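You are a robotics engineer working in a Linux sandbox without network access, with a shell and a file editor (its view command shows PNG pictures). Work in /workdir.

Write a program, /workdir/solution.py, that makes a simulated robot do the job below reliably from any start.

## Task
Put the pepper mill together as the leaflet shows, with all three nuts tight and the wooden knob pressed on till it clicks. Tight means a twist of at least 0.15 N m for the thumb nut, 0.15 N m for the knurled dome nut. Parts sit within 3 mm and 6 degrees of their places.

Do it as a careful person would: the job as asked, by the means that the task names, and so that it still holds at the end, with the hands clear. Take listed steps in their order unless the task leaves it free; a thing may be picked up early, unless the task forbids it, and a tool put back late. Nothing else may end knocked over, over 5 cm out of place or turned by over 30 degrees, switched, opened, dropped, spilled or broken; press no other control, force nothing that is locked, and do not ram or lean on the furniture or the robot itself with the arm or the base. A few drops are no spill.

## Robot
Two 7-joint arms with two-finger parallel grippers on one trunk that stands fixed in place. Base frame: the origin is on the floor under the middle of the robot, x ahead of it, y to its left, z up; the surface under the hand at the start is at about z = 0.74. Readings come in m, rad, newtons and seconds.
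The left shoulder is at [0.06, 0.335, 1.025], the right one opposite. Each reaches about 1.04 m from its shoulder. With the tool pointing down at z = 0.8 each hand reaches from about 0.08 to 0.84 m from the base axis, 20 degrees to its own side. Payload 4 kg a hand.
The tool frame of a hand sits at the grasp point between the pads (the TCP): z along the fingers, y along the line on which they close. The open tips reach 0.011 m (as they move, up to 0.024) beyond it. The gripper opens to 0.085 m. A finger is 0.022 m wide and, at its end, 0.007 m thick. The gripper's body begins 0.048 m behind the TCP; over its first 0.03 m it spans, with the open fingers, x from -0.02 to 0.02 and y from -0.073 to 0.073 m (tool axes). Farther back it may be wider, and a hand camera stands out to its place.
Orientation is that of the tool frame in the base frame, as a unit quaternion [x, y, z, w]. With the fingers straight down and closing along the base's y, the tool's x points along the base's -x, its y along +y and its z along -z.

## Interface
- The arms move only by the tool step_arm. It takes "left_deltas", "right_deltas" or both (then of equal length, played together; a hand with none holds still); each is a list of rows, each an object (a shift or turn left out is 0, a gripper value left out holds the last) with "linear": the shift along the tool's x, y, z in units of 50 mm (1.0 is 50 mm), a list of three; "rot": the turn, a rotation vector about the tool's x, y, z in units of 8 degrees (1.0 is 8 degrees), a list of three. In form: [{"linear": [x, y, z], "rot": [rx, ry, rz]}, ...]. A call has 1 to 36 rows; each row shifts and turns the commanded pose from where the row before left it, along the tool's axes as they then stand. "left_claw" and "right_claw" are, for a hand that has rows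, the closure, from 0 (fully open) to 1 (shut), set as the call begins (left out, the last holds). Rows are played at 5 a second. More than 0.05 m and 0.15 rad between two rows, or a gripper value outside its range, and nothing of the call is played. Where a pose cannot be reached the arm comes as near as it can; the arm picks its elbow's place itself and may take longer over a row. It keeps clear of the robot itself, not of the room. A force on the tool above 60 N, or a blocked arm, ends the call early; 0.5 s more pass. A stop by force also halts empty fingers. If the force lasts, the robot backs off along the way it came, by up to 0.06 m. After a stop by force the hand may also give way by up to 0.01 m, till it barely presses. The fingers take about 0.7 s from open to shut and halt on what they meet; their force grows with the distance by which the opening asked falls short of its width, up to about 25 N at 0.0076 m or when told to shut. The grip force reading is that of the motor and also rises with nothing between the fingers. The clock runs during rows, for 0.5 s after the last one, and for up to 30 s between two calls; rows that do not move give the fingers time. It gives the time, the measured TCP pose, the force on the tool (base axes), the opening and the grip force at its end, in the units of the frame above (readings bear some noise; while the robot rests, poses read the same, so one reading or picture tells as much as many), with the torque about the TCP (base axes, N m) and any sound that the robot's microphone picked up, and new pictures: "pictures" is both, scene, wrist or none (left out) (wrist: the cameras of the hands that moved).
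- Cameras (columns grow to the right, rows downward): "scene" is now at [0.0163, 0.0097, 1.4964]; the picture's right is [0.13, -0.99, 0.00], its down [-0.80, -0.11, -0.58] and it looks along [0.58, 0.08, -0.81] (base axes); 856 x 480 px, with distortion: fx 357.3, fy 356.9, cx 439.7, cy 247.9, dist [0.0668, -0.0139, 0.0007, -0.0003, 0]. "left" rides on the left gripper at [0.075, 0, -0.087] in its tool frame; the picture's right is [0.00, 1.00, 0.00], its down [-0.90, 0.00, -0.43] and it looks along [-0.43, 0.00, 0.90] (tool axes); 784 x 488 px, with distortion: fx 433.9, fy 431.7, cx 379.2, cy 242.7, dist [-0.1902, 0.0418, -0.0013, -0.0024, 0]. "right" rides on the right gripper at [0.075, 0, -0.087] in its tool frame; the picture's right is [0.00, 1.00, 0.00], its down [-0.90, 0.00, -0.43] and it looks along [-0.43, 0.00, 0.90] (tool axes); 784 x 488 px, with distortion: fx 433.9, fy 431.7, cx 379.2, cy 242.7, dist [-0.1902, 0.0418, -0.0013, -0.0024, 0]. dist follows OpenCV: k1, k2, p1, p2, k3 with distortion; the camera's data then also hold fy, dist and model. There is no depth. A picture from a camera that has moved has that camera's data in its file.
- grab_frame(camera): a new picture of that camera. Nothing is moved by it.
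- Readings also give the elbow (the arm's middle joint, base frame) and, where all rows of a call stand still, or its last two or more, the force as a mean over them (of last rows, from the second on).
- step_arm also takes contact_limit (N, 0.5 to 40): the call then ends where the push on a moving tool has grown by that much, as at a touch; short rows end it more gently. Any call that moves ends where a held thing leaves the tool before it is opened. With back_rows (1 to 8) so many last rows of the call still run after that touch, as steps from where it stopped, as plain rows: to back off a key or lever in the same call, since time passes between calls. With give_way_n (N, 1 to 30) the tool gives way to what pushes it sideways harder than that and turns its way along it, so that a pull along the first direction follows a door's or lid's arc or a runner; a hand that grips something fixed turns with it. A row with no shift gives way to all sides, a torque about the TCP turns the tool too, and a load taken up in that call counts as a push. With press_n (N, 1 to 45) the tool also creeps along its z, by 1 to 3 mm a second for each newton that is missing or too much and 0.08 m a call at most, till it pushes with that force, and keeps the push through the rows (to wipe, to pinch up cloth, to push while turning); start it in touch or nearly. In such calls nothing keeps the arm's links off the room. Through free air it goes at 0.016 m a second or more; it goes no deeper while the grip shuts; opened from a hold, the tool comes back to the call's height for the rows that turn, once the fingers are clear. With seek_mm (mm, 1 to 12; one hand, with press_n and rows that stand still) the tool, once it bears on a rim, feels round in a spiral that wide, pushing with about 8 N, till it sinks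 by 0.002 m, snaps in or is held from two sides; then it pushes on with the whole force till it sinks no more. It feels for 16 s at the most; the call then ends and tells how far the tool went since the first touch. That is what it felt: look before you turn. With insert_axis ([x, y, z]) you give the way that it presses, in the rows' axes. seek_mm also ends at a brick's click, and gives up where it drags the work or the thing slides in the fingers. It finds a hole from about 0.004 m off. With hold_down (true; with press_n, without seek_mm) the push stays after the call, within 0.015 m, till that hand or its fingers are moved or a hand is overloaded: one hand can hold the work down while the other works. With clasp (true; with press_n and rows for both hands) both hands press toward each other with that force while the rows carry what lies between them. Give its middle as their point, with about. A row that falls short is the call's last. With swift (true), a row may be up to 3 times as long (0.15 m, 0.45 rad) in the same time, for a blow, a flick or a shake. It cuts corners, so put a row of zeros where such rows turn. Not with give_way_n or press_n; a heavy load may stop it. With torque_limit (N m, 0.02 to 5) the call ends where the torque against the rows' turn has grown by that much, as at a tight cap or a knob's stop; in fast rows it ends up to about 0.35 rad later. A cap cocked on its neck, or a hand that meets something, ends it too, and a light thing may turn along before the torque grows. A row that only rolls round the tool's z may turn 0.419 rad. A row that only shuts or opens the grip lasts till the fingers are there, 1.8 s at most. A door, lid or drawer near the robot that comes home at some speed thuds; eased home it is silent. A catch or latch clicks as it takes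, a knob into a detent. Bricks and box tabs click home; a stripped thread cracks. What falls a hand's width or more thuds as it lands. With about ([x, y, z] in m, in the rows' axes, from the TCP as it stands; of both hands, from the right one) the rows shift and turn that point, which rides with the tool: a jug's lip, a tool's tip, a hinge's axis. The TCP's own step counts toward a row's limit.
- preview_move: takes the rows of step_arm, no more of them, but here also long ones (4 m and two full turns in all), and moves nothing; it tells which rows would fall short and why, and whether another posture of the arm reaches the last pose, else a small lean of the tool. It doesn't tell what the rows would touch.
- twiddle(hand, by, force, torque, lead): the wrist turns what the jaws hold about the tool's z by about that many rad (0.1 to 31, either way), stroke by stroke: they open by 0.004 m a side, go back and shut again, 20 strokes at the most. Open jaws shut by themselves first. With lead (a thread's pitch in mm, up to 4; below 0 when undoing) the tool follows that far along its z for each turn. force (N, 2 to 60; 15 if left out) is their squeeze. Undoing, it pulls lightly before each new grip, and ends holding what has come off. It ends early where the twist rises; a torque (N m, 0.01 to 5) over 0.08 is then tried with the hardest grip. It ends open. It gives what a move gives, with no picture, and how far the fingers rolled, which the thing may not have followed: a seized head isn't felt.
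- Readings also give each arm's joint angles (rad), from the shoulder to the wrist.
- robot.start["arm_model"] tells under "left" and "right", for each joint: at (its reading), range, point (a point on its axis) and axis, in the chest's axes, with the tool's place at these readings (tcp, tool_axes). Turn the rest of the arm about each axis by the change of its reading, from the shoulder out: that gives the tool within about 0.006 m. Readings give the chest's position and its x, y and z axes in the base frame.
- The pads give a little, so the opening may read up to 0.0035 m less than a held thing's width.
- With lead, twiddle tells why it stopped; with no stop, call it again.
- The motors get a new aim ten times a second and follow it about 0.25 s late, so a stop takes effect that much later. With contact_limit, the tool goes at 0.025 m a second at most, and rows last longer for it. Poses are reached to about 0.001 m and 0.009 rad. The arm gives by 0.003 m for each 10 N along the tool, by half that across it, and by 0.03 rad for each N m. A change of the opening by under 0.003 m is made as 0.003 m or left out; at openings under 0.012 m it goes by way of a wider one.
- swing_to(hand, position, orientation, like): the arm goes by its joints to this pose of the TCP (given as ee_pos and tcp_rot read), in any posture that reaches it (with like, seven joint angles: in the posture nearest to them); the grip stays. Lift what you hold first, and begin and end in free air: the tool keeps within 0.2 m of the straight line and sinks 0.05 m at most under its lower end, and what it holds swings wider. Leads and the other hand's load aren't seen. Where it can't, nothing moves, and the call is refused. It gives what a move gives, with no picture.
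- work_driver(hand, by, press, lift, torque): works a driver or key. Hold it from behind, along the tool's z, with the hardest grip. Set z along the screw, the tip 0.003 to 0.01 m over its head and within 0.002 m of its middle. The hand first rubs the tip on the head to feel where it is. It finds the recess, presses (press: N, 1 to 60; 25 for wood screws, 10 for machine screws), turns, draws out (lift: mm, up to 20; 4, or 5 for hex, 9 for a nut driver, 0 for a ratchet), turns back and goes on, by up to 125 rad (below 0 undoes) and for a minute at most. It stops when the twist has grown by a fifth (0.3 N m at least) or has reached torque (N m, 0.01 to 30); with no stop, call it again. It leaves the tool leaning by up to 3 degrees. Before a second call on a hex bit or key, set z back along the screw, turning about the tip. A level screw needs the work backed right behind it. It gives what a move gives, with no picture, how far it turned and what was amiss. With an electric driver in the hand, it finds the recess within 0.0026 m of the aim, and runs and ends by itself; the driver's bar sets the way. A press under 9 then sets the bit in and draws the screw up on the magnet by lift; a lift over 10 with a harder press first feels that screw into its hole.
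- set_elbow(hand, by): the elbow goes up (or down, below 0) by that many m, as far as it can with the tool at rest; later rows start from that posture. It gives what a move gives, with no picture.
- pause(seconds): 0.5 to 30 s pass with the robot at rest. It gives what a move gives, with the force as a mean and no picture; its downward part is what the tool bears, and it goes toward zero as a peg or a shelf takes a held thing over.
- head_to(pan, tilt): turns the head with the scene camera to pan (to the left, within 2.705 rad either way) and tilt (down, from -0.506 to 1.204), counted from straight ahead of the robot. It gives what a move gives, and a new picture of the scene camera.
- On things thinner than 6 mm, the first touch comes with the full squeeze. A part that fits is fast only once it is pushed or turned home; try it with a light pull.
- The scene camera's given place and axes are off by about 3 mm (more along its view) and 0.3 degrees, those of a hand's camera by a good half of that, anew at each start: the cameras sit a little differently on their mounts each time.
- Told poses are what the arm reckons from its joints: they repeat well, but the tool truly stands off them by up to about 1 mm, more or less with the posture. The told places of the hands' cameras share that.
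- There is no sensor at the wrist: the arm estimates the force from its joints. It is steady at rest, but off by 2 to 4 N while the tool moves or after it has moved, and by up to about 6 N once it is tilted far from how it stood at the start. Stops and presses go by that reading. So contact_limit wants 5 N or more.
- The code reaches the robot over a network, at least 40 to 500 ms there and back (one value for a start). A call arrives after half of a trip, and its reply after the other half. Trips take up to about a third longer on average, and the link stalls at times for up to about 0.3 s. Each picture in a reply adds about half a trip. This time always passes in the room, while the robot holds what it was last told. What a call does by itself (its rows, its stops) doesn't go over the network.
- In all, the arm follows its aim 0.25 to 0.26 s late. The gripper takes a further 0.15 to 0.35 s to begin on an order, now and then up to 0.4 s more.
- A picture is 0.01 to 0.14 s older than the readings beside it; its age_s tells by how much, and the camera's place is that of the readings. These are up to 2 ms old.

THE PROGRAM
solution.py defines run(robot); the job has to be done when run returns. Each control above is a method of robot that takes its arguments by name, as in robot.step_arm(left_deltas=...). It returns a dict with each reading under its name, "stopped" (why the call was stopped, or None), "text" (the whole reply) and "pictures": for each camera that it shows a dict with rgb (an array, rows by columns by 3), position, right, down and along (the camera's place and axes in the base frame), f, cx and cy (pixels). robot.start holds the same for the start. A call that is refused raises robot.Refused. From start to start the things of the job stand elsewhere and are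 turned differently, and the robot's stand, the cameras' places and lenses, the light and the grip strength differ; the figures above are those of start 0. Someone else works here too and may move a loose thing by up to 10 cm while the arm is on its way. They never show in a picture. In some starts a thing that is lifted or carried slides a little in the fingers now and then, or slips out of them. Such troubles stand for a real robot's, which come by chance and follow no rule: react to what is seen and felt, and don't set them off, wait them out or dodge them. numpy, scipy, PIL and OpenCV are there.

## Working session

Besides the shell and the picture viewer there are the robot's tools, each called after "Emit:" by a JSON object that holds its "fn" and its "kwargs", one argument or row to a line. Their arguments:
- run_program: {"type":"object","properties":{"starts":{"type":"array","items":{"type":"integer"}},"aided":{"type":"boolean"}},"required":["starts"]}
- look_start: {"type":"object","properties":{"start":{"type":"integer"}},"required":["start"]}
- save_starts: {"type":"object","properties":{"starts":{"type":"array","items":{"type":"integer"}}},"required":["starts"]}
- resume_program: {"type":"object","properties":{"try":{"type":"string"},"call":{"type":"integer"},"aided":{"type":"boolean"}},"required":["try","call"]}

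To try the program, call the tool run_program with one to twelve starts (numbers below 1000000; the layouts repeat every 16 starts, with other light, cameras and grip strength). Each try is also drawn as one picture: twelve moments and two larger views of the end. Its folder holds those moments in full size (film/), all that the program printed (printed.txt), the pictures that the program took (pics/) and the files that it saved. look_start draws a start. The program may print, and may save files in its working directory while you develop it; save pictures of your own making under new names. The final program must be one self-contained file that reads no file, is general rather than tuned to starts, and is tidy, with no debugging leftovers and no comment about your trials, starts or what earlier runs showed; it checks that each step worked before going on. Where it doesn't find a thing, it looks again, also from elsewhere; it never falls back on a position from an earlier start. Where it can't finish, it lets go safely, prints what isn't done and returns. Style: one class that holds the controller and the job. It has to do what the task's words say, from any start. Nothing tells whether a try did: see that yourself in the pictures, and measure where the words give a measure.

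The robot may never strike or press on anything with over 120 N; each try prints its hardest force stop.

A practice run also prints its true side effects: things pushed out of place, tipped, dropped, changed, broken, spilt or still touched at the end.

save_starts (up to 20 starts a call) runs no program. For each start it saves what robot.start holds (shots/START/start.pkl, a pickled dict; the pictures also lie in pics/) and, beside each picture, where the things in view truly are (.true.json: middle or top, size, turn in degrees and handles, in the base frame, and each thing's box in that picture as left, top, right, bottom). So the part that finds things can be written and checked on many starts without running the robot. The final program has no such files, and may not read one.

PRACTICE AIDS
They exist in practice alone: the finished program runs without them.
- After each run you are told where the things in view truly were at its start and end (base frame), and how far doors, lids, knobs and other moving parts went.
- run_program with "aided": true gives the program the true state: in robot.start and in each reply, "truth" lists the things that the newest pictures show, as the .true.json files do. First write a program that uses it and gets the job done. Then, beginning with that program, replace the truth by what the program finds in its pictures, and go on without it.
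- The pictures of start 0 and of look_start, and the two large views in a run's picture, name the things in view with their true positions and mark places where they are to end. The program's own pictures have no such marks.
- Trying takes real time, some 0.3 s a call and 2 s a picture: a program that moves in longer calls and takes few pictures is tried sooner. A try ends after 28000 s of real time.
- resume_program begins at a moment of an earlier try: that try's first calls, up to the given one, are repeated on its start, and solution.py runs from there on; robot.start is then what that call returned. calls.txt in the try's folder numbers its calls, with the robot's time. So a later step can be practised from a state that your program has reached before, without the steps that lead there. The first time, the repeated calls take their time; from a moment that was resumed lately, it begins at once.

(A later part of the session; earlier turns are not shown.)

```bash
cd /workdir; cat src/e_plan.py; cat dev/trace.py dev/rec.py dev/gv.py dev/rg.py
```

```text
# ---------------------------------------------------------------- room to move

CORNER, TILE = np.array([100.0, -750.0]), 2.0
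MARGINS, MARGIN_COSTS = (1, 2, 4, 7, 12), (50.0, 2.5, 0.8, 0.3, 0.1)


def tiles(points):
    index = np.round((points[..., :2] - CORNER) / TILE).astype(int)
    return np.clip(index[..., 0], 0, 559), np.clip(index[..., 1], 0, 799)


def terrain(points):
    """Height maps of the table with these points on it, grown sideways by each of the margins (in tiles)."""
    heights = np.full((560, 800), TABLE, np.float32)
    np.maximum.at(heights, tiles(points), points[:, 2])
    maps = []
    for ring in range(1, MARGINS[-1] + 1):
        heights = cv2.dilate(heights, cv2.getStructuringElement(cv2.MORPH_RECT if ring % 3 == 1 else cv2.MORPH_CROSS,
                                                                (3, 3)))
        if ring in MARGINS:
            maps.append(heights)
    return np.stack(maps, -1)


def intrusion(ground, body, poses):
    """For each pose and margin, how far the body's points lack their headroom."""
    poses = np.asarray(poses)
    points = body[:, :3] @ poses[:, :3, :3].transpose(0, 2, 1) + poses[:, None, :3, 3]
    return (ground[tiles(points)] - (points[..., 2] - body[:, 3])[..., None]).max(1)


def crowding(ground, body, poses):
    """A cost for each pose: small where the body comes near things, and large where it would touch them."""
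    return np.clip(intrusion(ground, body, poses) / (0.5, 3, 3, 3, 3), 0, 1) @ MARGIN_COSTS


def hidden(screens, points, eye):
    """The share of the points that the (shape, pose) screens hide from the eye."""
    return np.any([blocked(s, carry(inverse(T), points), carry(inverse(T), eye)) for s, T in screens], 0).mean()


# ---------------------------------------------------------------- grips

# For each kind: its width between the pads; frames whose y is the way the fingers close
# and whose z is the line of touch; the ends of that line; and the greatest pitch of the tool.
GRIPS = {
    "drawer": (6.8, [shift(-24, 3.2), shift(24, 3.2)], 19, 34, 15),
    "burr": (39.8, [shift()], 17, 30, 150),
    "shaft": (9.9, [shift()], 64, 86, 150),
    "cone": (17.6, [shift()], 27, 42, 150),
    "hopper": (4.6, [shift(0, -34.6, 23) @ turn(X * 20.5)], 2, 18, 30),
    "bridge": (23.9, [shift()], 0, 7.8, 45),
    "nut": (24.2, [shift()], 4, 13.7, 150),
    "bush": (22.8, [shift()], 8.2, 16.6, 150),
    "collar": (33.8, [shift()], 0, 7.6, 60),
    "crank": (22.0, [shift(4)], 0, 7.8, 45),
    "dome": (24.6, [shift()], 1, 12, 150),
    "knob": (30.0, [shift()], 20, 30, 150),
}
SPARE = 14.0
REVERSIBLE = ("burr", "bridge", "collar")

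# The tilts at which a part may be set down, in order of choice, where it is not only upright.
PUT_DOWN = {"nut": (0, 90), "bush": (0, 90), "dome": (0, 90), "knob": (0, 77), "cone": (0, 96), "shaft": (90,)}


@lru_cache(maxsize=None)
def grips(kind):
    """Each grip's cost, and the tool's pose in the part's frame before and after the pads square it."""
    width, frames, low, high, limit = GRIPS[kind]
    touch = np.outer(np.linspace(low, high, 20), Z)
    yaws = (0, 180) if kind in ("drawer", "crank", "hopper") else (0,)
    rolls = (0, -5, 5, -10, 10) if kind in ("drawer", "crank", "bridge") else (0,)
    found = []
    for pitch in range(-limit, limit + 1, 15):
        R, choices = pointing_down(0, pitch), []
        for across, height in product((0, -5, 5, -9, 9) if pitch else (0,), np.arange(low - 4, high + 4.1, 1.5)):
            tips = placed(R, height * Z + across * R[:3, 0])
            x, _, z = carry(inverse(tips), touch).T
            covered = ((abs(x) < 9) & (z < -1.5) & (z > -34)).mean()
            if covered * (high - low) > 3.5 and abs(across) <= abs(pitch) / 3 and z.min() > -30:
                cost = 1.6 * (1 - covered) + abs(pitch) / 60 + abs(across) / 30 + abs(z.max() + 3) / 30
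                choices.append((cost, tips))
        for (cost, tips), F, yaw, roll in product(choices, frames, yaws, rolls):
            G, back = F @ turn(Z * yaw) @ tips, shift(z=-tip_reach(width))
            found.append((cost + abs(roll) / 8, G @ turn(X * roll) @ back, G @ back))
    return sorted(found, key=lambda entry: entry[0])


def fingers(kind):
    """The gripper's points as it stands open round a part, its tips as far out as when shut on it."""
    width = GRIPS[kind][0]
    return gripper_points(width + SPARE) + (0, 0, tip_reach(width) - tip_reach(width + SPARE), 0)


def squeezed(kind, T):
    """A part's pose in the tool's frame once the pads have centred and squared it."""
    width, frames = GRIPS[kind][:2]
    F = T @ frames[0]
    touch = carry(F, carry(inverse(F), Z * (tip_reach(width) - 6)) * (1, 0, 1))
    return pose(touch * (1, 0, 1)) @ swing(F[:3, 1], Y * np.sign(F[1, 1])) @ pose(-touch) @ T


def spun(kind, T):
    """The poses that differ from T by a turn that leaves the part as it is."""
    return np.array([T @ turn(Z * a) for a in range(0, 360, {**PERIOD, "shaft": 90, "dome": 45}.get(kind, 15))])


def flipped(kind, T):
    return T @ about(pose(SHAPES[kind].middle), turn(X * 180))


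def resting(kind, T, floor):
    """T, raised or lowered until the part touches the floor."""
    return moved(T, Z * (floor - carry(T, SHAPES[kind].skin[:, 0])[:, 2].min()))


def way_out(T):
    """The steepest direction in which the fingers slide off what lies between them."""
    return unit(Z - T[2, 1] * T[:3, 1])


# ---------------------------------------------------------------- the leaflet's steps

def stage(kind, seat, *ledges, deep=None):
    """A part's seat in the case's frame, the heights at which it may catch on its way down,
    and the height that it has to get below before it is let go."""
    return SimpleNamespace(kind=kind, seat=seat, ledges=ledges, deep=deep or seat[2, 3] + 3.0)


SHAFT_TIP, SQUARE_TOP, SQUARE_FOOT, PIN_TOP = 158.8, 147.4, 139.5, 165.8
BURR_TOP, BEARING_TOP, BRIDGE_TOP = 88.0, 64.0, 123.0
ON_SHAFT = (SHAFT_TIP, SQUARE_TOP, SQUARE_FOOT)
STEPS = {
    "drawer": stage("drawer", shift(0, -56.5, 8)),
    "outer burr": stage("burr", shift(z=58), DECK),
    "shaft": stage("shaft", shift(z=50), BEARING_TOP),
    "cone burr": stage("cone", shift(z=BEARING_TOP), *ON_SHAFT, BURR_TOP),
    "hopper": stage("hopper", shift(z=DECK), BURR_TOP),
    "bridge": stage("bridge", shift(z=SHOULDER), SHAFT_TIP, POST_TOP),
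    "left thumb nut": stage("nut", shift(-POST_X, 0, BRIDGE_TOP), POST_TOP, deep=POST_TOP - 2.3),
    "right thumb nut": stage("nut", shift(POST_X, 0, BRIDGE_TOP), POST_TOP, deep=POST_TOP - 2.3),
    "bush": stage("bush", shift(z=SHOULDER), *ON_SHAFT, BRIDGE_TOP),
    "collar": stage("collar", shift(z=131.8), *ON_SHAFT),
    "crank": stage("crank", shift(z=139.8), SHAFT_TIP, SQUARE_TOP),
    "dome nut": stage("dome", shift(z=147.8), SHAFT_TIP, deep=SHAFT_TIP - 2.3),
    "knob": stage("knob", shift(CRANK_ARM, 0, 147.8), PIN_TOP, deep=PIN_TOP - 5),
}
DRAWER_OUT, DRAWER_HALF_IN = shift(0, -176, 10.7), shift(0, -108, 10.2)
MOVING = ("shaft", "crank", "knob")

# Where to try again, as x, y and yaw, when a part catches on a ledge.
PROBES = [(0, 0, 0)] * 2 + [(*radius * heading(a)[:2], 0) for radius, first in ((0.9, 0), (1.8, 30))
                            for a in first + np.array([0, 180, 60, 240, 120, 300])]
TWISTS = [(0, 0, side * a) for a in range(4, 46, 4) for side in (1, -1)]


@lru_cache(maxsize=None)
def mill_shape(names):
    """The case with these parts at their seats; those that sit loosely only hide things."""
    pieces = [SHAPES["case"]]
    for name in names:
        s = posed(SHAPES[STEPS[name].kind], STEPS[name].seat)
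        firm = STEPS[name].kind in ("burr", "bridge", "nut")
        pieces.append(s if firm else shape(skin=[s.skin], bands=[s.bands], hulls=[s.hulls]))
    return joined(*pieces)


def in_bearing(shaft):
    """The shaft's pose with its foot in the bearing and its tip where it was."""
    foot = STEPS["shaft"].seat[:3, 3]
    return pose(foot) @ swing(Z, carry(shaft, 100 * Z) - foot) @ turn(Z * bearing(shaft[:3, 0]))


def in_lane(case, points, margin):
    """Which points lie in the drawer's way into the case."""
    x, y, _ = carry(inverse(case), points).T
    return (abs(x) < 51 + margin) & (y < 0) & (y > DRAWER_OUT[1, 3] - 20 - margin)


np.set_printoptions(precision=1,suppress=True,linewidth=200)
class _Over(Exception): pass
class Dev(MillBuilder):
    finished=None
    def say(s,*a): print('   #',*[f'{x:.2f}' if isinstance(x,float) else x for x in a],file=s.robot.log,flush=True)
    def where(s,kind,T): return f"{carry(T,SHAPES[kind].middle)} T{angle(T[:3,2],Z):.0f} y{bearing(T[:3,0]):.0f}"
    def told(s,T):
        l,y=lean_and_yaw(T); return f"{T[:3,3]} lean {norm(l):.0f} yaw {y:.0f}"
    def checkpoint(s,tag):
        _pickle.dump({k:v for k,v in vars(s).items() if k not in('robot','state')},open(f'ck_{s.robot.n:03d}.pkl','wb')); s.say('CHECKPOINT',tag,s.robot.n,f'cpu {_time.process_time():.0f}')
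        if _time.time()-s.robot.t0>_LIMIT: raise _Over
    def trace_trouble(s,name,e):
        s.say('TROUBLE',name,e); print(s.robot.n,'TROUBLE',name,str(e)[:150]); s.checkpoint('trouble')
    def trace_gauge(s,name,views,things,poses,supports,names):
        C=poses[0]; d=inverse(things[0][1])@C; out=[f'case {supports[0]:.2f} d{d[:3,3]} {bearing(d[:3,0]):.1f}']
        for n,th,T,u in zip(names+['HELD'],things[1:],poses[1:],supports[1:]):
            l=inverse(C)@T; out.append(f'| {n} {u:.2f} {l[:3,3]} lean{turn_vector(swing(Z,l[:3,2]))[:2]} y{bearing(l[:3,0]):.1f}'+(f' d{carry(inverse(th[1]@th[2]),carry(T,th[2][:3,3]))}' if n=='HELD' else ''))
        s.say('gauge',name,*out)
        _pickle.dump({'name':name,'names':names,'fitted':list(s.fitted),'held':s.held.part.kind if s.held else None,'ns':[v.n for v in views],'cams':[v.T for v in views],'mount':s.mount,'before':[t[1:] for t in things],'poses':poses,'screens':[(k,T) for k,T in s.fixtures if k in('leaflet','holder')]},open(f'g{s.robot.n:03d}.pkl','wb'))
def run(robot):
    r=robot if type(robot).__name__=='Fake' else _Recorder(robot)
    if _CK:
        d=Dev.__new__(Dev); vars(d).update(_CK['vars']); d.robot=r; d.state=dict(robot.start); r.n=_CK['n']
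    else: d=Dev(r); d.finished=[]
    try: d.build()
    except _Over: print('time limit')
    print('wall',round(_time.time()-r.t0),'cpu',round(_time.process_time()),'calls',r.n,'done',len(d.finished))


import pickle as _pickle, time as _time, sys as _sys
class _Recorder:
    def __init__(s, robot):
        s._r = robot; s.start = robot.start; s.Refused = robot.Refused; s.n = 0; s.st = dict(robot.start); s.t0 = _time.time()
        s.log = open('log.txt', 'w'); s._save(robot.start, 'start')
    def _save(s, o, who):
        for c, p in (o.get('pictures') or {}).items():
            q = {k: v for k, v in p.items() if k != 'rgb'}; q['png'] = cv2.imencode('.png', p['rgb'], [16, 3])[1]
            _pickle.dump({'pic': q, 'truth': o.get('truth'), 'who': who, 'st': {k: v for k, v in s.st.items() if k not in ('pictures', 'text', 'truth')}}, open(f'v{s.n:03d}{c[0]}.pkl', 'wb'))
    def __getattr__(s, name):
        def call(**k):
            f = _sys._getframe(1); who = []
            while f and len(who) < 7 and f.f_code.co_name != 'run': who.append(f.f_code.co_name); f = f.f_back
            who = '<'.join(w for w in who if w not in ('play', 'go', 'look', '<lambda>', '<listcomp>', '<genexpr>'))
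            s.n += 1
            try: o = getattr(s._r, name)(**k)
            except Exception as e:
                print(s.n, name, who, 'REFUSED', e, file=s.log, flush=True); raise
            s.st.update(o); s._save(o, who)
            args = {a: (len(b) if a.endswith('deltas') else round(b, 3) if isinstance(b, float) else b) for a, b in k.items()}
            hs = [h for h in ('left', 'right') if h + '_deltas' in k or k.get('hand') == h]
            known = ('ee_pos', 'tcp_rot', 'force', 'moment', 'finger_gap', 'joint angles', 'elbow', 'chest position', 'chest axes', 'head pan, tilt', 'time')
            extra = [l for l in o.get('text', '').split('\n') if not l.split(':')[0].endswith(known) and 'allow a turn' not in l] if name != 'grab_frame' else []
            print(s.n, f"t={s.st['time']} w={_time.time() - s.t0:.0f}", name, who, args, *[f"{h[0]}:{np.round(np.array(s.st[h + '_ee_pos']) * 1000, 1).tolist()} F{s.st[h + '_force']} g{s.st[h + '_finger_gap'] * 1000:.1f}/{s.st[h + '_gripper_force']} q67={s.st[h + '_joint angles'][5:]}" for h in hs], 'STOP ' + str(o['stopped']) if o.get('stopped') else '', *extra, file=s.log, flush=True)
            return o
        return call
"""gv.py run n [n...] : overlay of gauge results -> /tmp/a.png ; env RAW=1 no dots, SIZE, ZOOM=x,y,z,r (case frame)"""
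from lib import *
import os
def things_of(g):
    names=g['names']; sh=[mill_shape(tuple(o for o in g['fitted'] if o not in names))]+[SHAPES[STEPS[o].kind] for o in names]+([SHAPES[g['held']]] if g['held'] else [])
    return sh
def gviews(d,g):
    vs=[]
    for n,T in zip(g['ns'],g['cams']):
        f=glob.glob(f'{d}/v{n:03d}?.pkl')[0]; h={'l':'left','r':'right'}[f[-5]]; v=loadview(f,corr=g['mount'][h]); v.T0=v.T; v.T=T; v.screens+=[(SHAPES[k],P) for k,P in g['screens']]; v.hand=h; vs.append(v)
    return vs
if __name__=='__main__':
    d='/workdir/runs/'+sys.argv[1]; ims=[]
    for n in sys.argv[2:]:
        g=pickle.load(open(f'{d}/g{int(n):03d}.pkl','rb')); th=list(zip(things_of(g),g['poses']))
        for v in gviews(d,g):
            box=None
            if 'ZOOM' in os.environ:
                *c,r=map(float,os.environ['ZOOM'].split(',')); p=carry(g['poses'][0],c); q=project(v,p); k=r*v.focal[0]/norm(p-v.T[:3,3]); box=(*(q-k),*(q+k))
            ims.append(label(overlay(v,th,int(os.environ.get('SIZE',600)),box=box,dots='RAW' not in os.environ),f"{n} {g['name']} {v.hand}"))
    tile(ims,int(os.environ.get('COLS',2)))
"""rg.py run n... : re-run the gauge on recorded views"""
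from gv import *
def regauge(d,n):
    g=pickle.load(open(f'{d}/g{int(n):03d}.pkl','rb')); vs=gviews(d,g); sh=things_of(g)
    for v in vs: v.T=v.T0
    things=[(s,*b) for s,b in zip(sh,g['before'])]; poses,sup=gauged(vs,things); return g,vs,things,poses,sup
def text(g,vs,things,poses,sup):
    C=poses[0]; dd=inverse(things[0][1])@C; out=[f'case {sup[0]:.2f} d{dd[:3,3]} {bearing(dd[:3,0]):.1f} cam{carry(vs[1].T@inverse(vs[1].T0),carry(C,110*Z))-carry(C,110*Z)}']
    for n,th,T,u in zip(g['names']+['HELD'],things[1:],poses[1:],sup[1:]):
        l=inverse(C)@T; out.append(f'| {n} {u:.2f} {l[:3,3]} lean{turn_vector(swing(Z,l[:3,2]))[:2]} y{bearing(l[:3,0]):.1f}'+(f' d{carry(inverse(th[1]@th[2]),carry(T,th[2][:3,3]))}' if n=='HELD' else ''))
    return ' '.join(out)
if __name__=='__main__':
    np.set_printoptions(precision=1); d='/workdir/runs/'+sys.argv[1]; ims=[]
    for n in sys.argv[2:]:
        g,vs,things,poses,sup=r=regauge(d,n); print(n,g['name'],text(*r))
        for v in vs:
            box=None
            if 'ZOOM' in os.environ:
                *c,r=map(float,os.environ['ZOOM'].split(',')); p=carry(poses[0],c); q=project(v,p); k=r*v.focal[0]/norm(p-v.T[:3,3]); box=(*(q-k),*(q+k))
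            ims.append(label(overlay(v,[(t[0],T) for t,T in zip(things,poses)],int(os.environ.get('SIZE',500)),box=box,dots='RAW' not in os.environ),f"{n} {g['name']} {v.hand}"))
    tile(ims,int(os.environ.get('COLS',2)))
```

```bash
cd /workdir; cat src/c_vision.py; sed -n '/^FREEDOMS/,$p' src/d_search.py
```

```text
# ---------------------------------------------------------------- pictures

def glints(brightness, scale):
    """How strongly a small bright spot stands out near each pixel; scale is in pixels a mm."""
    sides = [np.round(7 * scale * heading(a)[:2]).astype(int) for a in (0, 45, 90, 135)]
    around = np.max([np.roll(brightness, side, (0, 1)) + np.roll(brightness, -side, (0, 1)) for side in sides], 0)
    return cv2.dilate(brightness - around / 2, cv2.getStructuringElement(cv2.MORPH_ELLIPSE, (int(22 * scale) | 1,) * 2))


def make_view(picture, correction=np.eye(4)):
    """A picture with its camera's pose, its colour gradients and, at half size, its tones and glints."""
    axes = np.stack([picture["right"], picture["down"], picture["along"]], 1)
    told = pose(np.array(picture["position"]) * 1000, Rotation.from_matrix(axes).as_matrix())
    rgb = cv2.GaussianBlur(picture["rgb"].astype(np.float32), (0, 0), 0.9)
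    slopes = [cv2.Sobel(rgb, cv2.CV_32F, dx, 1 - dx, scale=1 / 8) for dx in (1, 0)]
    level = cv2.GaussianBlur(rgb.mean(2), (0, 0), 3.0) + 25
    grain = float(np.median(np.linalg.norm(slopes[0][::4, ::4], axis=2)))
    tone = np.log(rgb[::2, ::2] + 6) @ np.float32([[1, 0, 0], [-1, 1, 1], [0, -1, 0]])
    tone = np.dstack([tone, glints(tone[..., 2], picture["f"] / max(150, told[2, 3] - TABLE) / 2)])
    return SimpleNamespace(T=told @ correction, told=told, tone=tone, slopes=slopes, screens=[], responses={},
                           faint=np.maximum(0.035 * level, 2.2 * grain), size=np.array(rgb.shape[1::-1]),
                           focal=np.array([picture["f"], picture["fy"]]), dist=np.array(picture["dist"]),
                           centre=np.array([picture["cx"], picture["cy"]]))


def project(view, points, camera=None):
    T = view.T if camera is None else camera
    q = (points - T[:3, 3]) @ T[:3, :3]
    depth = np.maximum(q[..., 2], 1e-3)
    x, y = np.clip(q[..., 0] / depth, -2, 2), np.clip(q[..., 1] / depth, -2, 2)
    k1, k2, p1, p2, k3 = view.dist
    rr = x * x + y * y
    gain = 1 + rr * (k1 + rr * (k2 + rr * k3))
    return np.stack([x * gain + 2 * p1 * x * y + p2 * (rr + 2 * x * x),
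                     y * gain + 2 * p2 * x * y + p1 * (rr + 2 * y * y)], -1) * view.focal + view.centre


def on_level(view, pixels, z):
    """Where the rays through these pixels meet the height z."""
    flat = (np.reshape(pixels, (-1, 1, 2)) - view.centre) / view.focal
    flat = cv2.undistortPointsIter(flat, np.eye(3), view.dist, None, None, (3, 30, 1e-7))[:, 0]
    rays = np.c_[flat, np.ones(len(flat))] @ view.T[:3, :3].T
    return view.T[:3, 3] + rays * ((z - view.T[2, 3]) / np.minimum(rays[:, 2], -0.05))[:, None]


def sample(image, pixels):
    pixels = pixels.astype(np.float32)
    return cv2.remap(image, pixels[..., 0], pixels[..., 1], cv2.INTER_LINEAR, borderMode=cv2.BORDER_REPLICATE)


def in_sight(view, points, screens=()):
    """Which points lie in the picture with none of the (shape, pose) screens before them."""
    pixels = project(view, points)
    seen = ((pixels > 3) & (pixels < view.size - 4)).all(1) & ((points - view.T[:3, 3]) @ view.T[:3, 2] > 20)
    for s, T in [*view.screens, *screens]:
        back = inverse(T)
        if seen.any():
            seen[seen] = ~blocked(s, carry(back, points[seen]), carry(back, view.T[:3, 3]))
    return seen


def outline(view, s, T, screens=(), most=400):
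    """The shape's edge samples that show in the view: their indices and weights."""
    eye = carry(inverse(T), view.T[:3, 3])
    sight = unit(eye - s.edges[:, 0])
    first, second = (sight * s.edges[:, 2]).sum(1), (sight * s.edges[:, 3]).sum(1)
    rim = first * second < 0
    crease = (first > 0) & (second > 0) & ((s.edges[:, 2] * s.edges[:, 3]).sum(1) < 0.7)
    length = np.linalg.norm(np.cross(sight, s.edges[:, 1]), axis=1)
    index = np.flatnonzero((rim | crease) & (length > 0.25))
    index = index[np.linspace(0, len(index) - 1, min(len(index), 2 * most)).astype(int)]
    lifted = s.edges[index, 0] + 0.3 * unit(s.edges[index, 2] + s.edges[index, 3]) + 0.5 * sight[index]
    index = index[in_sight(view, carry(T, lifted), [(s, T), *screens])]
    index = index[np.linspace(0, len(index) - 1, min(len(index), most)).astype(int)]
    return index, np.where(rim[index], 1.0, 0.5) * length[index]


def in_picture(view, T, edges):
    """Pixels and normals of edge samples."""
    pixels = project(view, carry(T, edges[:, 0]))
    along = unit(project(view, carry(T, edges[:, 0] + 0.1 * edges[:, 1])) - pixels)
    return pixels, along[:, ::-1] * [1, -1]


def nearest_edges(view, pixels, normals, reach):
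    """Along each normal: how far off the likeliest edge lies, and how clear it is (0 to 1)."""
    offsets = np.arange(-np.ceil(reach) - 1, np.ceil(reach) + 1.1, 0.5)
    track = pixels[:, None] + offsets[:, None] * normals[:, None]
    gx, gy = (sample(g, track) for g in view.slopes)
    nx, ny = normals[:, :1, None], normals[:, 1:, None]
    across, askew = np.linalg.norm(gx * nx + gy * ny, axis=2), np.linalg.norm(gy * nx - gx * ny, axis=2)
    ratio = np.maximum(across - askew, 0) / sample(view.faint, track)
    clarity = (ratio ** 2 / (1 + ratio ** 2))[:, 2:-2]
    before, here, after = across[:, :-4], across[:, 2:-2], across[:, 4:]
    clarity *= (here >= across[:, 1:-3]) & (here > across[:, 3:-1])
    rows = np.arange(len(pixels))
    best = (clarity * np.exp(-(offsets[2:-2] / reach) ** 2)).argmax(1)
    a, b, c = before[rows, best], here[rows, best], after[rows, best]
    return offsets[2 + best] + np.clip(0.5 * (c - a) / np.maximum(2 * b - a - c, 1e-6), -0.5, 0.5), clarity[rows, best]


def support(views, s, T, screens=(), slack=1.2):
    """The share of the shape's edges that the views bear out."""
    found = total = 0.0
    for view in views:
        index, weights = outline(view, s, T, screens)
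        if len(index):
            offsets, clarity = nearest_edges(view, *in_picture(view, T, s.edges[index]), 2.0)
            found += (weights * clarity * np.exp(-0.5 * (offsets / slack) ** 2)).sum()
            total += weights.sum()
    return found / max(total, 12.0)


def nudge(F, x):
    """The motion that turns about the frame F by x[3:6] and shifts along it by x[:3]."""
    return about(F, pose(x[:3]) @ turn(x[3:6]))


def adjust(views, layout, spread, reaches, screens=()):
    """Finds the parameters x for which the shapes' edges best meet those in the views.

    layout(x) gives the (shape, pose) pairs and each view's camera pose; x is expected
    within spread of zero.
    """
    spread = np.asarray(spread, float)
    x = np.zeros(len(spread))
    for reach in reaches:
        things, cameras = layout(x)
        matches = []
        for v, view in enumerate(views):
            view = SimpleNamespace(**{**vars(view), "T": cameras[v]})
            for k, (s, T) in enumerate(things):
                index, weights = outline(view, s, T, [*screens, *things[:k], *things[k + 1:]])
                if len(index):
                    pixels, normals = in_picture(view, T, s.edges[index])
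                    offsets, clarity = nearest_edges(view, pixels, normals, reach)
                    matches.append((v, k, index, normals, (pixels * normals).sum(1) + offsets, weights * clarity))
        if not matches:
            break

        def misses(values):
            now, lenses = layout(values)
            return np.concatenate([
                (project(views[v], carry(now[k][1], now[k][0].edges[index, 0]), lenses[v]) * normals).sum(1) - aims
                for v, k, index, normals, aims, _ in matches])

        trust = np.concatenate([m[-1] for m in matches])
        start = misses(x)
        slopes = np.stack([(misses(x + 0.01 * e) - start) * 100 for e in np.eye(len(x))], 1) * spread
        step = np.zeros(len(x))
        for _ in range(4):
            weights = trust / (1 + ((start + slopes @ step) / (0.4 * reach)) ** 2) ** 2 / max(1.0, reach / 2) ** 2
            information = slopes.T @ (slopes * weights[:, None]) + np.eye(len(x))
            step = -np.linalg.solve(information, slopes.T @ (weights * start) + x / spread)
        x = x + step * spread
    return x


def refine(views, s, T, spread, reaches, screens=(), F=None):
    """The pose near T that fits the views; the spread is in the frame F, else about the shape's middle."""
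    cameras, F = [view.T for view in views], T @ pose(s.middle) if F is None else F
    return nudge(F, adjust(views, lambda x: ([(s, nudge(F, x) @ T)], cameras), spread, reaches, screens)) @ T


def edge_maps(view, slack):
    """For each of eight directions, how clear an edge lies within slack pixels."""
    if slack not in view.responses:
        gx, gy = view.slopes
        xx, xy, yy = (np.einsum("ijk,ijk->ij", a, b) for a, b in ((gx, gx), (gx, gy), (gy, gy)))
        maps = []
        for a in np.arange(8) * np.pi / 8:
            c, s = np.float32(np.cos(a)), np.float32(np.sin(a))
            power = np.maximum(c * c * xx + 2 * c * s * xy + s * s * yy, 0)
            across, askew = np.sqrt(power), np.sqrt(np.maximum(xx + yy - power, 0))
            ratio = np.maximum(across - 1.5 * askew, 0) / view.faint
            crest = across / (cv2.dilate(across, np.ones((3, 3))) + 1e-3)
            clarity = (ratio ** 2 / (1 + ratio ** 2) * crest ** 2).astype(np.float32)
            if slack > 1:
                clarity = cv2.dilate(clarity, cv2.getStructuringElement(cv2.MORPH_ELLIPSE, (2 * slack - 1,) * 2))
            maps.append((255 * cv2.GaussianBlur(clarity, (0, 0), 0.7 * slack)).astype(np.uint8))
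        view.responses[slack] = np.pad(np.stack(maps), ((0, 0), (1, 1), (1, 1)))
    return view.responses[slack]


def grid(spans, pitch):
    axes = [np.arange(-int(span / pitch), int(span / pitch) + 1) * pitch for span in spans]
    return np.stack(np.meshgrid(*axes), -1).reshape(-1, len(spans))


def sweep(views, s, T, offsets, slack=2, screens=(), most=90):
    """How well the shape's edges meet those in the views when it is moved by each of the offsets."""
    found, total = np.zeros(len(offsets)), 0.0
    middle = carry(T, s.middle)
    for view in views:
        index, weights = outline(view, s, T, screens, most)
        if len(index) < 6:
            continue
        maps = edge_maps(view, slack)
        pixels, normals = in_picture(view, T, s.edges[index])
        ways = np.round(np.arctan2(normals[:, 1], normals[:, 0]) * 8 / np.pi).astype(int) % 8
        slides = np.round(project(view, middle + offsets) - project(view, middle)).astype(int)
        _, first, where = np.unique(slides @ [1, 100000], return_index=True, return_inverse=True)
        u, v = (np.clip(np.round(pixels[:, k]).astype(int) + slides[first, k:k + 1] + 1, 0, view.size[k] + 1)
                for k in (0, 1))
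        found += (maps[ways, v, u] @ weights)[where] / 255
        total += weights.sum()
    return found / max(total, 12.0)


FREEDOMS = {
    "case": ((3, 3, 1, 0.2, 0.2, 2), (15, 15, 0), [Z * a for a in range(-9, 10, 3)]),
    "held": ((2, 0.7, 2, 1.5, 4, 1.5), (12, 0, 12), [Y * a for a in range(-16, 17, 8)]),
    "resting": ((2, 2, 2, 2, 2, 2), (6, 6, 9), [0 * Z]),
    "shaft": ((0.5, 0.5, 0.7, 1.5, 1.5, 0.05), (0, 0, 0), list(grid((5, 5, 0), 1.6))),
    "crank": ((0.8, 0.8, 0.8, 1.5, 3, 3), (0, 0, 0), list(grid((0, 9, 21), 3))),
}


def regained(views, s, T, F, freedom, screens):
    """The best fit near T, unless one farther off is clearly better."""
    spread, spans, turns = FREEDOMS[freedom]
    offsets, trials = grid(spans, 1.5) @ F[:3, :3].T, []
    for vector in turns:
        P = about(F, turn(vector)) @ T
        scores = sweep(views, s, P, offsets, 3, screens, 150)
        trials.append((scores.max(), moved(P, offsets[scores.argmax()])))
    far = max(trials, key=lambda trial: trial[0])[1]
    near, far = (refine(views, s, P, spread, (4, 2.5, 1.5), screens, F) for P in (T, far))
    return far if support(views, s, far, screens) > 1.15 * support(views, s, near, screens) + 0.02 else near


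def gauged(views, things):
    """Fits the mill and the parts on and over it to two views; returns their poses and supports.

    Each thing is a shape, its pose, a frame relative to that pose, and its freedom in that frame.
    The mill comes first, and all but what is held ride on it. The second camera may be a little off.
    """
    shapes, poses, frames, freedoms = map(list, zip(*things))
    rides = [k > 0 and freedom != "held" for k, freedom in enumerate(freedoms)]

    def others(k):
        return [(s, T) for j, (s, T) in enumerate(zip(shapes, poses)) if j != k]

    def regain(k):
        T = regained(views, shapes[k], poses[k], poses[k] @ frames[k], freedoms[k], others(k))
        change = T @ inverse(poses[k])
        poses[:] = [change @ P if j == k or k == 0 and rides[j] else P for j, P in enumerate(poses)]

    def moved_by(x):
        moves = [nudge(T @ F, x[6 + 6 * k:]) if len(x) > 6 + 6 * k else np.eye(4)
                 for k, (T, F) in enumerate(zip(poses, frames))]
        now = [(moves[0] @ move if riding else move) @ T for move, riding, T in zip(moves, rides, poses)]
        return now, [views[0].T, nudge(poses[0] @ shift(z=110), x) @ views[1].T]

    def fit_together(count, camera_spread):
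        def layout(x):
            now, cameras = moved_by(x)
            return list(zip(shapes, now))[:count], cameras
        spread = np.concatenate([camera_spread, *(FREEDOMS[freedom][0] for freedom in freedoms[:count])])
        x = adjust(views, layout, spread, (5, 3, 2, 1.5), list(zip(shapes, poses))[count:])
        poses[:], (_, views[1].T) = moved_by(x)

    regain(0)
    fit_together(1, (1.5, 1.5, 1.5, 0.3, 0.3, 0.3))
    for k in range(1, len(things)):
        regain(k)
    fit_together(len(things), (1, 1, 1, 0.2, 0.2, 0.2))
    return poses, [support(views, s, T, others(k)) for k, (s, T) in enumerate(zip(shapes, poses))]
```

```bash
cd /workdir; grep -E '^   #' runs/012_start0/log.txt | grep -v -E 'survey|watch|sight|plan|match|rival|gripped' | cut -c1-230 | sed -n 1,135p
```

```text
   # CHECKPOINT drawer 0 cpu 1
   # calibrate left 0.83 [0.5 1.1 0.6] [0.2 0.3]
   # calibrate right 0.83 [-1.8 -0.4  2.2] [0.2 0.3]
   # gauge drawer case 0.67 d[-0.6  0.6 -0.2] 0.1 | HELD 0.74 [   1.7 -175.8   40.2] lean[ 0.1 -0.7] y0.0 d[ 1.  -0.3 -0.1]
   # gauge drawer case 0.71 d[ 0.2 -0.5  0.1] 0.0 | HELD 0.70 [  -0.  -175.9   13.3] lean[-0.3 -0.2] y0.2 d[ 0.5  0.2 -0.8]
   # gauge drawer case 0.70 d[-0.3  0.4  0.3] 0.0 | HELD 0.69 [  -0.3 -159.5   10.5] lean[ 0.7 -0.4] y-0.3 d[-0.6 -0.2  0.4]
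   # gauge drawer case 0.67 d[ 0.2  0.2 -0.4] -0.1 | HELD 0.60 [   0.6 -107.8   11.1] lean[ 0.1 -0.4] y0.2 d[ 0.3 -0.  -0.7]
   # gauge drawer case 0.72 d[ 1.3 -0.6  0.3] -0.3 | drawer 0.62 [   0.2 -107.9    1.1] lean[ 6.9 -0.3] y0.2
   # gauge drawer case 0.72 d[-1.1  0.4  0.9] 0.1 | drawer 0.69 [   0.8 -108.1   -0.2] lean[ 7.8 -1. ] y0.9
   # gauge drawer case 0.67 d[-1.3 -0.1  0.1] -0.0 | drawer 0.79 [ -0.8 -57.5   8.7] lean[ 0.7 -0.2] y0.2
   # CHECKPOINT outer burr 64 cpu 85
   # gauge outer burr case 0.69 d[ 1.  -0.3  0. ] -0.0 | HELD 0.70 [ -1.3   1.2 147.7] lean[-0.  -0.1] y-0.2 d[ 0.  -0.6  0.9]
   # gauge outer burr case 0.69 d[-0.1  0.3  0.5] 0.0 | HELD 0.71 [ 0.6 -0.2 82.3] lean[ 0.3 -1.8] y0.1 d[ 0.5 -0.5 -0.9]
   # ledge outer burr 75.00 try 0 [ 0.   0.3 69.6] [0. 0.]
   # gauge outer burr case 0.67 d[ 0.2 -0.1  0.5] 0.1 | HELD 0.73 [-0.   0.5 58.3] lean[0.3 0.4] y0.1 d[ 0.2 -0.7  0.2]
   # gauge outer burr case 0.69 d[0.1 0.  0.5] -0.1 | outer burr 0.77 [ 0.1  0.5 58. ] lean[-0.  -0.5] y0.4
   # CHECKPOINT shaft 94 cpu 94
   # gauge shaft case 0.71 d[ 0.1 -0.3  0.4] -0.0 | HELD 0.71 [  0.6   0.9 149.5] lean[ 0.  -0.3] y-0.1 d[ 0.2 -0.8 -0.4]
   # gauge shaft case 0.67 d[-0.3  0.2  0.4] 0.0 | HELD 0.71 [-1.5 -0.8 70.6] lean[0.1 0.8] y-0.5 d[ 1.  -1.  -0.1]
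   # ledge shaft 64.00 try 0 [ 0.9  0.5 65.3] [0. 0.]
   # gauge shaft case 0.68 d[-0.2  0.1  0.4] -0.0 | HELD 0.66 [-0.4 -0.2 70.1] lean[-0.   0.3] y1.0 d[-0.1 -0.3  0.5]
   # ledge shaft 64.00 try 1 [-0.5 -0.1 57.7] [0. 0.]
   # gauge shaft case 0.69 d[ 0.4 -0.2  0.4] -0.0 | HELD 0.56 [-1.6 -0.  51.3] lean[-0.2  0.4] y-1.0 d[ 0.7 -0.6 -0.5]
   # gauge shaft case 0.70 d[-0.3  0.1  0.4] 0.1 | shaft 0.75 [-1.6  0.1 51.2] lean[0.  0.8] y-1.0
   # CHECKPOINT cone burr 130 cpu 106
   # gauge cone burr case 0.74 d[-0.   0.   0.5] -0.1 | shaft 0.74 [-0.  -0.1 49.7] lean[-0.1  0.5] y-1.0 | HELD 0.76 [  0.2  -2.3 173.4] lean[-0.1 -0. ] y-0.4 d[-0.5 -0.4 -0.4]
   # gauge cone burr case 0.77 d[ 0.  -0.   0.8] 0.0 | shaft 0.76 [-0.1 -0.1 49.6] lean[-0.   0.7] y-1.0 | HELD 0.72 [  1.2   0.  165.4] lean[-0.2 -0.4] y0.1 d[ 0.8 -0.6 -0.3]
   # ledge cone burr 158.80 try 0 [  0.8  -0.3 152.3] [ 1.2 -0.1]
   # ledge cone burr 147.40 try 0 [  0.8   0.2 141. ] [ 1.  -0.1]
   # ledge cone burr 139.50 try 0 [  0.5   0.6 134.4] [ 0.9 -0.1]
   # gauge cone burr case 0.72 d[0.2 0.1 0.6] -0.0 | shaft 0.57 [ 0.  -0.  49.8] lean[0. 1.] y-1.0 | HELD 0.70 [ 0.8 -0.1 94.2] lean[-0.1  0.4] y0.1 d[-0.6 -0.6 -0.1]
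   # ledge cone burr 88.00 try 0 [ 0.3 -0.3 82.1] [0. 0.]
   # gauge cone burr case 0.71 d[0.1 0.4 0.5] 0.1 | shaft 0.75 [-0.2 -0.3 50.9] lean[-0.1 -0.1] y-1.0 | HELD 0.59 [-1.4 -0.2 64. ] lean[0.4 1.8] y-0.1 d[ 0.1 -0.2  0.4]
   # gauge cone burr case 0.71 d[-0.2 -0.3  0.6] -0.1 | cone burr 0.68 [-1.9 -0.7 63.8] lean[-0.2  2.1] y-0.1
   # CHECKPOINT hopper 170 cpu 121
   # gauge hopper case 0.72 d[-0.  -0.1  0.1] -0.0 | HELD 0.78 [ -0.4   1.1 172.8] lean[1.  0.3] y-149.5 d[ 0.2  1.2 -0.9]
   # gauge hopper case 0.65 d[0.2 0.2 0.2] 0.0 | HELD 0.75 [-0.2  0.3 94.6] lean[ 0.1 -0.3] y-150.0 d[0.  1.2 0.1]
   # ledge hopper 88.00 try 0 [ 0.4  0.4 81.9] [0. 0.]
   # gauge hopper case 0.68 d[-0.4  0.4  0.2] -0.0 | HELD 0.50 [ 1.8  1.  75.9] lean[ 1.8 -1. ] y-149.4 d[-0.1  0.3 -0.8]
   # gauge hopper case 0.69 d[ 0.  -0.2  0.3] 0.0 | hopper 0.72 [ 0.5  0.6 75.1] lean[-0.  -0.2] y1.1
   # CHECKPOINT bridge 200 cpu 134
   # gauge bridge case 0.73 d[-0.8 -0.4  0.5] 0.1 | shaft 0.69 [ 0.2  0.3 50.3] lean[0.6 0.8] y-1.0 | HELD 0.77 [  0.7   0.8 170.8] lean[-0.2  0.2] y179.5 d[-0.   0.4  0.6]
   # gauge bridge case 0.74 d[ 0.2 -0.1  0.8] 0.0 | shaft 0.70 [ 0.1  0.2 50.3] lean[0.7 1.1] y-1.0 | HELD 0.75 [  1.7  -1.  165.7] lean[-0.4 -0.3] y-180.0 d[ 0.2  0.4 -0.4]
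   # ledge bridge 158.80 try 0 [  2.8  -0.9 154. ] [ 2.1 -1.1]
   # gauge bridge case 0.72 d[-0.2  0.1  0.4] -0.0 | shaft 0.58 [-0.  -0.1 49.7] lean[0.6 1.7] y-1.0 | HELD 0.69 [ -0.8  -0.1 140.8] lean[ 0.4 -0.5] y-179.9 d[0.1 0.4 0.4]
   # ledge bridge 134.80 try 0 [ -0.1  -0.2 129.2] [0. 0.]
   # gauge bridge case 0.71 d[0.1 0.1 0.7] -0.0 | shaft 0.54 [-0.  -0.  50.2] lean[ 0.1 -0.3] y-1.0 | HELD 0.70 [ -0.9  -0.3 114.9] lean[0.2 0.3] y179.6 d[-0.1  0.1  0.2]
   # gauge bridge case 0.70 d[ 0.  -0.2  0.7] -0.1 | bridge 0.74 [ -0.6  -0.2 114.9] lean[1.  0.1] y-0.3
   # CHECKPOINT left thumb nut 236 cpu 148
   # gauge left thumb nut case 0.76 d[-0.1 -0.1  0.8] -0.1 | HELD 0.72 [-50.1   0.4 173.2] lean[-0. -1.] y-179.6 d[-0.8  0.5 -0.2]
   # gauge left thumb nut case 0.73 d[0.3 0.1 0.9] 0.1 | HELD 0.69 [-49.6  -0.4 141.7] lean[ 0.7 -1.4] y179.9 d[ 0.4  1.1 -0.4]
   # ledge left thumb nut 134.80 try 0 [-50.1  -0.4 129.2] [-50.   0.]
   # gauge left thumb nut case 0.71 d[-0.2  0.3  0.8] -0.0 | HELD 0.71 [-49.6  -0.1 129.2] lean[-0.3 -1.3] y179.9 d[0.  0.6 0.1]
   # gauge left thumb nut case 0.75 d[-0.  -0.1  1. ] -0.0 | left thumb nut 0.70 [-49.8   0.2 128.9] lean[ 0.6 -0. ] y0.1
   # gauge left thumb nut case 0.67 d[0.8 0.  0.5] -0.3 | left thumb nut 0.78 [-49.5  -0.  129.1] lean[-1.2 -1. ] y0.3
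   # gauge left thumb nut case 0.68 d[0.7 0.2 0.5] 0.3 | left thumb nut 0.73 [-50.3   0.4 122.2] lean[-0.7 -0.4] y0.1
   # CHECKPOINT right thumb nut 282 cpu 163
   # gauge right thumb nut case 0.64 d[-2.3 -0.3  0.4] -0.1 | HELD 0.70 [ 51.3  -0.5 172.5] lean[0.9 1. ] y164.7 d[-0.6  0.3  0.5]
   # gauge right thumb nut case 0.65 d[-0.2 -0.5  0.7] 0.1 | HELD 0.69 [ 50.5  -0.2 141.7] lean[-0.  1.] y165.3 d[ 0.6  0.9 -0.4]
   # ledge right thumb nut 134.80 try 0 [ 50.3   0.1 129.3] [50.  0.]
   # gauge right thumb nut case 0.63 d[-0.2  0.1  0.8] -0.1 | HELD 0.66 [ 50.4   0.4 128.9] lean[0.3 1.1] y164.9 d[0.1 0.6 0.1]
   # gauge right thumb nut case 0.67 d[0.2 0.2 0.4] -0.3 | right thumb nut 0.80 [ 50.2   0.8 129. ] lean[0.7 1.5] y-0.1
   # gauge right thumb nut case 0.63 d[1.4 0.2 0.8] 0.2 | right thumb nut 0.80 [ 49.6   0.5 129. ] lean[-0.4 -0.1] y0.0
   # gauge right thumb nut case 0.63 d[ 1.6 -0.1  0.2] -0.2 | right thumb nut 0.87 [ 50.4   0.7 123.1] lean[0.5 0.7] y-0.2
   # CHECKPOINT bush 328 cpu 176
   # gauge bush case 0.68 d[-1.9 -0.2  0.6] 0.1 | shaft 0.70 [-0.1 -0.2 50.4] lean[-0.3 -0.4] y-1.0 | HELD 0.67 [  1.5  -1.4 170.7] lean[0.4 0.3] y-179.9 d[1.  0.5 0.6]
   # gauge bush case 0.69 d[ 0.3 -0.3  0.6] -0.1 | shaft 0.72 [-0.  -0.3 50.3] lean[-0.3 -0.3] y-1.0 | HELD 0.65 [ -0.3  -0.1 165.2] lean[-0.2  0. ] y-179.9 d[ 0.   1.  -0.9]
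   # ledge bush 158.80 try 0 [ -1.2   0.7 153.3] [-0.7  0.3]
   # ledge bush 147.40 try 0 [ -0.9   0.7 141.4] [-0.6  0.3]
   # ledge bush 139.50 try 0 [  0.   -0.4 134.3] [-0.6  0.2]
   # gauge bush case 0.65 d[-0.3  0.3  0.7] -0.0 | shaft 0.54 [-0.  -0.1 50.1] lean[-0.1 -0.1] y-1.0 | HELD 0.61 [  0.   -0.2 128.8] lean[0.2 0.6] y-179.7 d[-0.3  0.6  0.4]
   # ledge bush 123.00 try 0 [  0.   -0.4 117.8] [0. 0.]
   # gauge bush case 0.64 d[ 0.  -0.1  0.6] 0.1 | shaft 0.51 [-0.  -0.1 50.3] lean[-0.2 -0.6] y-1.0 | HELD 0.59 [ -0.5  -0.2 117.2] lean[-1.5 -0.3] y180.0 d[0.3 0.1 0.3]
   # gauge bush case 0.69 d[-0.   0.   0.6] -0.1 | bush 0.58 [ -0.2  -0.1 114.8] lean[-1.1 -0.9] y-0.0
   # CHECKPOINT collar 367 cpu 192
   # gauge collar case 0.69 d[0.2 0.1 0.6] 0.0 | shaft 0.63 [ 0.  -0.1 50.3] lean[-0.1 -0.2] y-1.0 | HELD 0.72 [  0.7  -1.5 174.1] lean[0.3 0.4] y-179.8 d[-0.5  0.4 -1. ]
   # gauge collar case 0.68 d[ 0.  -0.2  0.5] -0.0 | shaft 0.57 [-0.  -0.1 50.3] lean[-0.2 -0.5] y-1.0 | HELD 0.71 [ -0.3   0.2 165.3] lean[-0.  -0.5] y179.9 d[ 0.8  0.4 -0. ]
   # ledge collar 158.80 try 0 [ -1.    0.3 153.2] [-0.9  0.2]
   # ledge collar 147.40 try 0 [ -0.3   0.2 141.3] [-0.8  0.2]
   # ledge collar 139.50 try 0 [ -1.6   0.2 133.6] [-0.8  0.2]
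   # gauge collar case 0.68 d[-0.3  0.4  0.7] -0.0 | shaft 0.47 [ 0.   0.  50.2] lean[-0.   0.1] y-1.0 | HELD 0.67 [ -1.7   0.4 131.8] lean[0.3 0.1] y180.0 d[-0.3  0.3  0.1]
   # gauge collar case 0.68 d[ 0.6 -0.3  0.9] 0.1 | collar 0.74 [ -1.6   0.1 131.8] lean[0.2 0.7] y0.0
   # CHECKPOINT crank 408 cpu 209
   # gauge crank case 0.68 d[-0.4 -0.2  0.6] -0.0 | shaft 0.57 [ 0.1  0.  50.2] lean[0.2 0.7] y-1.0 | HELD 0.54 [ -0.5  -0.8 172.9] lean[-0.2  0.5] y0.2 d[-0.4  0.1  0.7]
   # gauge crank case 0.68 d[ 0.  -0.   0.5] -0.0 | shaft 0.57 [ 0.  0. 50.] lean[0.1 0.6] y-1.0 | HELD 0.57 [  2.   -1.1 165.7] lean[-0.7  0.3] y-0.2 d[ 0.9  0.1 -0.5]
   # ledge crank 158.80 try 0 [  1.    0.2 159.7] [ 1.2 -0.2]
   # gauge crank case 0.70 d[-0.2  0.3  0.6] -0.0 | shaft 0.64 [ 0. -0. 50.] lean[0.1 0.8] y-1.0 | HELD 0.54 [  1.   -0.8 165.1] lean[ 0.5 -0.4] y-1.3 d[-0.8  0.4  0.2]
   # ledge crank 158.80 try 1 [  0.9   0.6 159.3] [ 1.6 -0.2]
   # ledge crank 158.80 try 2 [  2.4   0.7 159.3] [ 1.6 -0.2]
   # gauge crank case 0.69 d[ 0.1 -0.1  0.7] 0.0 | shaft 0.61 [ 0.1  0.  50.3] lean[0.  1.4] y-1.0 | HELD 0.55 [  1.6  -1.2 165.5] lean[0.8 1.2] y-0.9 d[ 0.7  0.5 -0.6]
   # ledge crank 158.80 try 3 [  1.7   0.7 152.7] [ 2.7 -0. ]
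   # ledge crank 147.40 try 0 [  1.4   0.2 142.3] [ 2.4 -0. ]
   # gauge crank case 0.70 d[-0.1  0.1  0.7] 0.0 | shaft 0.37 [ 0.  -0.  49.5] lean[0.1 2.1] y-1.0 | HELD 0.56 [  1.3   0.5 141. ] lean[0.4 0.2] y-0.6 d[-0.6  0.4  0.3]
   # gauge crank case 0.70 d[ 0.2 -0.4  0.5] -0.0 | crank 0.60 [  0.2   0.3 141.8] lean[-0.6  0.4] y-0.5
   # CHECKPOINT dome nut 455 cpu 223
   # gauge dome nut case 0.71 d[1.2 0.5 0.8] 0.0 | shaft 0.52 [-0.  -0.  50.4] lean[ 0.1 -1.7] y-1.0 | crank 0.67 [ -0.2  -0.  141. ] lean[-0.1  4.1] y-0.6 | HELD 0.63 [ -0.6  -1.8 178.7] lean[-0.2  0.6] y0.0 d[-1.  -0.6 -0.2]
   # gauge dome nut case 0.69 d[-0.4 -0.3  0.9] 0.0 | shaft 0.62 [ 0.  -0.  49.7] lean[0.5 0.6] y-1.0 | crank 0.67 [ -0.1  -0.1 141. ] lean[-0.3  4. ] y-0.6 | HELD 0.66 [ -2.8  -0.1 164.9] lean[-0.2  0.3] y-0.5 d[ 0.2 -0.5 -0.7]
   # ledge dome nut 158.80 try 0 [  0.4  -0.5 157.7] [ 1.3 -0.9]
   # gauge dome nut case 0.68 d[-0.1  0.3  0.5] -0.0 | shaft 0.58 [ 0.   0.  49.8] lean[0.1 1. ] y-1.0 | crank 0.67 [ -0.3  -0.  141.1] lean[-0.4  4.1] y-0.5 | HELD 0.60 [  3.5  -0.9 166.2] lean[-0.4  0.9] y-0.0 d[-2.6 -0.6 -0.6]
   # ledge dome nut 158.80 try 1 [  1.8   0.1 156.8] [ 1.8 -0.1]
   # ledge dome nut 158.80 try 2 [  3.    0.3 156.5] [ 1.8 -0.1]
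   # gauge dome nut case 0.68 d[ 0.1 -0.5  0.6] -0.1 | shaft 0.44 [-0.  -0.1 50.4] lean[4.6 0.4] y-1.0 | crank 0.52 [ -1.4   0.9 141.3] lean[-0.4  5.1] y-1.1 | HELD 0.52 [ -3.3   0.2 161.7] lean[-0.7  2.7] y0.5 d[ 3.4 -0.   1. ]
   # ledge dome nut 158.80 try 3 [ -0.1  -6.3 155.4] [ 0.8 -8.8]
   # gauge dome nut case 0.63 d[ 1.3 -3.5  0.8] -0.2 | shaft 0.65 [-0.  -0.1 49.9] lean[ 5.5 -0.3] y-1.0 | crank 0.64 [ -0.3  -1.4 141.3] lean[1.5 4.2] y-1.4 | HELD 0.63 [ -0.1  -2.1 155.2] lean[ 0.8 -0.5] y0.4 d[-0.6 -0.8  0.1]
   # gauge dome nut case 0.68 d[-0.3 -0.   0.6] -0.0 | crank 0.64 [ -0.2  -1.  141.3] lean[1.4 4. ] y-1.5 | dome nut 0.74 [ -0.4  -1.3 155.3] lean[1.  0.4] y0.1
   # gauge dome nut case 0.68 d[0.5 0.  1.1] 0.1 | crank 0.69 [ -0.2  -1.5 141.7] lean[1.2 4.6] y-1.4 | dome nut 0.66 [ -0.5  -1.6 155.7] lean[1. 1.] y0.3
   # pin 6.00 [3.6 1.8 4.4]
   # gauge dome nut case 0.67 d[-0.  -0.1  1. ] -0.0 | crank 0.59 [ -0.3   0.5 140.1] lean[0.4 0.9] y-0.6 | dome nut 0.72 [ -1.7  -0.1 155.3] lean[0.2 0.8] y0.1
   # gauge dome nut case 0.72 d[0.9 0.3 0.4] 0.0 | crank 0.57 [ -0.4   0.5 140.2] lean[ 1.  -0.2] y-0.7 | dome nut 0.64 [  0.2   0.4 149.6] lean[-0.5  1. ] y-0.5
   # CHECKPOINT knob 527 cpu 253
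   # gauge knob case 0.63 d[-1.2 -0.2  0.7] 0.0 | crank 0.65 [  0.1   0.8 140.9] lean[-0.2  0.3] y-1.2 | HELD 0.70 [ 77.8  -3.1 179. ] lean[-1.5 -0.6] y0.1 d[ 0.1 -0.7  0.5]
   # gauge knob case 0.64 d[-0.1 -0.1  0.6] 0.0 | crank 0.66 [  0.2   0.6 141.4] lean[-0.1  0.7] y-1.1 | HELD 0.63 [ 78.2  -0.2 173.2] lean[0.  0.5] y-1.0 d[ 0.6 -1.  -0.7]
   # ledge knob 165.80 try 0 [ 78.7  -0.3 165.8] [78.5 -0.8]
   # gauge knob case 0.65 d[ 0.2 -0.   0.7] 0.0 | crank 0.68 [  0.1   0.3 142.1] lean[-0.3  1.2] y-0.6 | HELD 0.66 [ 79.   -0.5 172.7] lean[0.5 0.9] y-0.7 d[-0.8 -0.6  0.3]
   # ledge knob 165.80 try 1 [ 78.4  -0.5 161.2] [78.6 -0.3]
   # gauge knob case 0.65 d[-0.2  0.   0.9] -0.1 | crank 0.72 [  0.5   0.2 142.9] lean[-0.2  2.2] y0.4 | HELD 0.59 [ 77.8   1.1 150.2] lean[0.8 1.8] y-0.2 d[ 0.2 -0.6  0.1]
   # press 12 [ 72.6   0.2 190.6] None
   # press 20 [ 73.3   2.6 185.2] snap
   # press 28 [ 74.9   1.5 156.9] None
   # press 36 [ 76.2   2.3 138.5] None
   # gauge knob case 0.63 d[0.  0.3 0.6] 0.0 | crank 0.40 [  0.9  -0.  143.8] lean[-0.2  3.8] y0.3 | knob 0.34 [75.3  2.6 92. ] lean[1.6 0.9] y-0.9
   # TROUBLE knob the knob did not stay on its seat
   # CHECKPOINT trouble 568 cpu 269
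   # find case 0.18 [ 0.4 -0.8 -1.3]
   # TROUBLE knob the case was not found
   # CHECKPOINT trouble 595 cpu 278
   # find case 0.18 [ 0.5 -0.9 -1. ]
   # TROUBLE knob the case was not found
   # CHECKPOINT trouble 622 cpu 288
   # find case 0.17 [ 0.3 -0.9 -1.4]
   # TROUBLE knob the case was not found
   # CHECKPOINT trouble 650 cpu 295
   # find case 0.16 [ 0.7 -1.1 -0.9]
   # TROUBLE knob the case was not found
   # CHECKPOINT trouble 677 cpu 304
```

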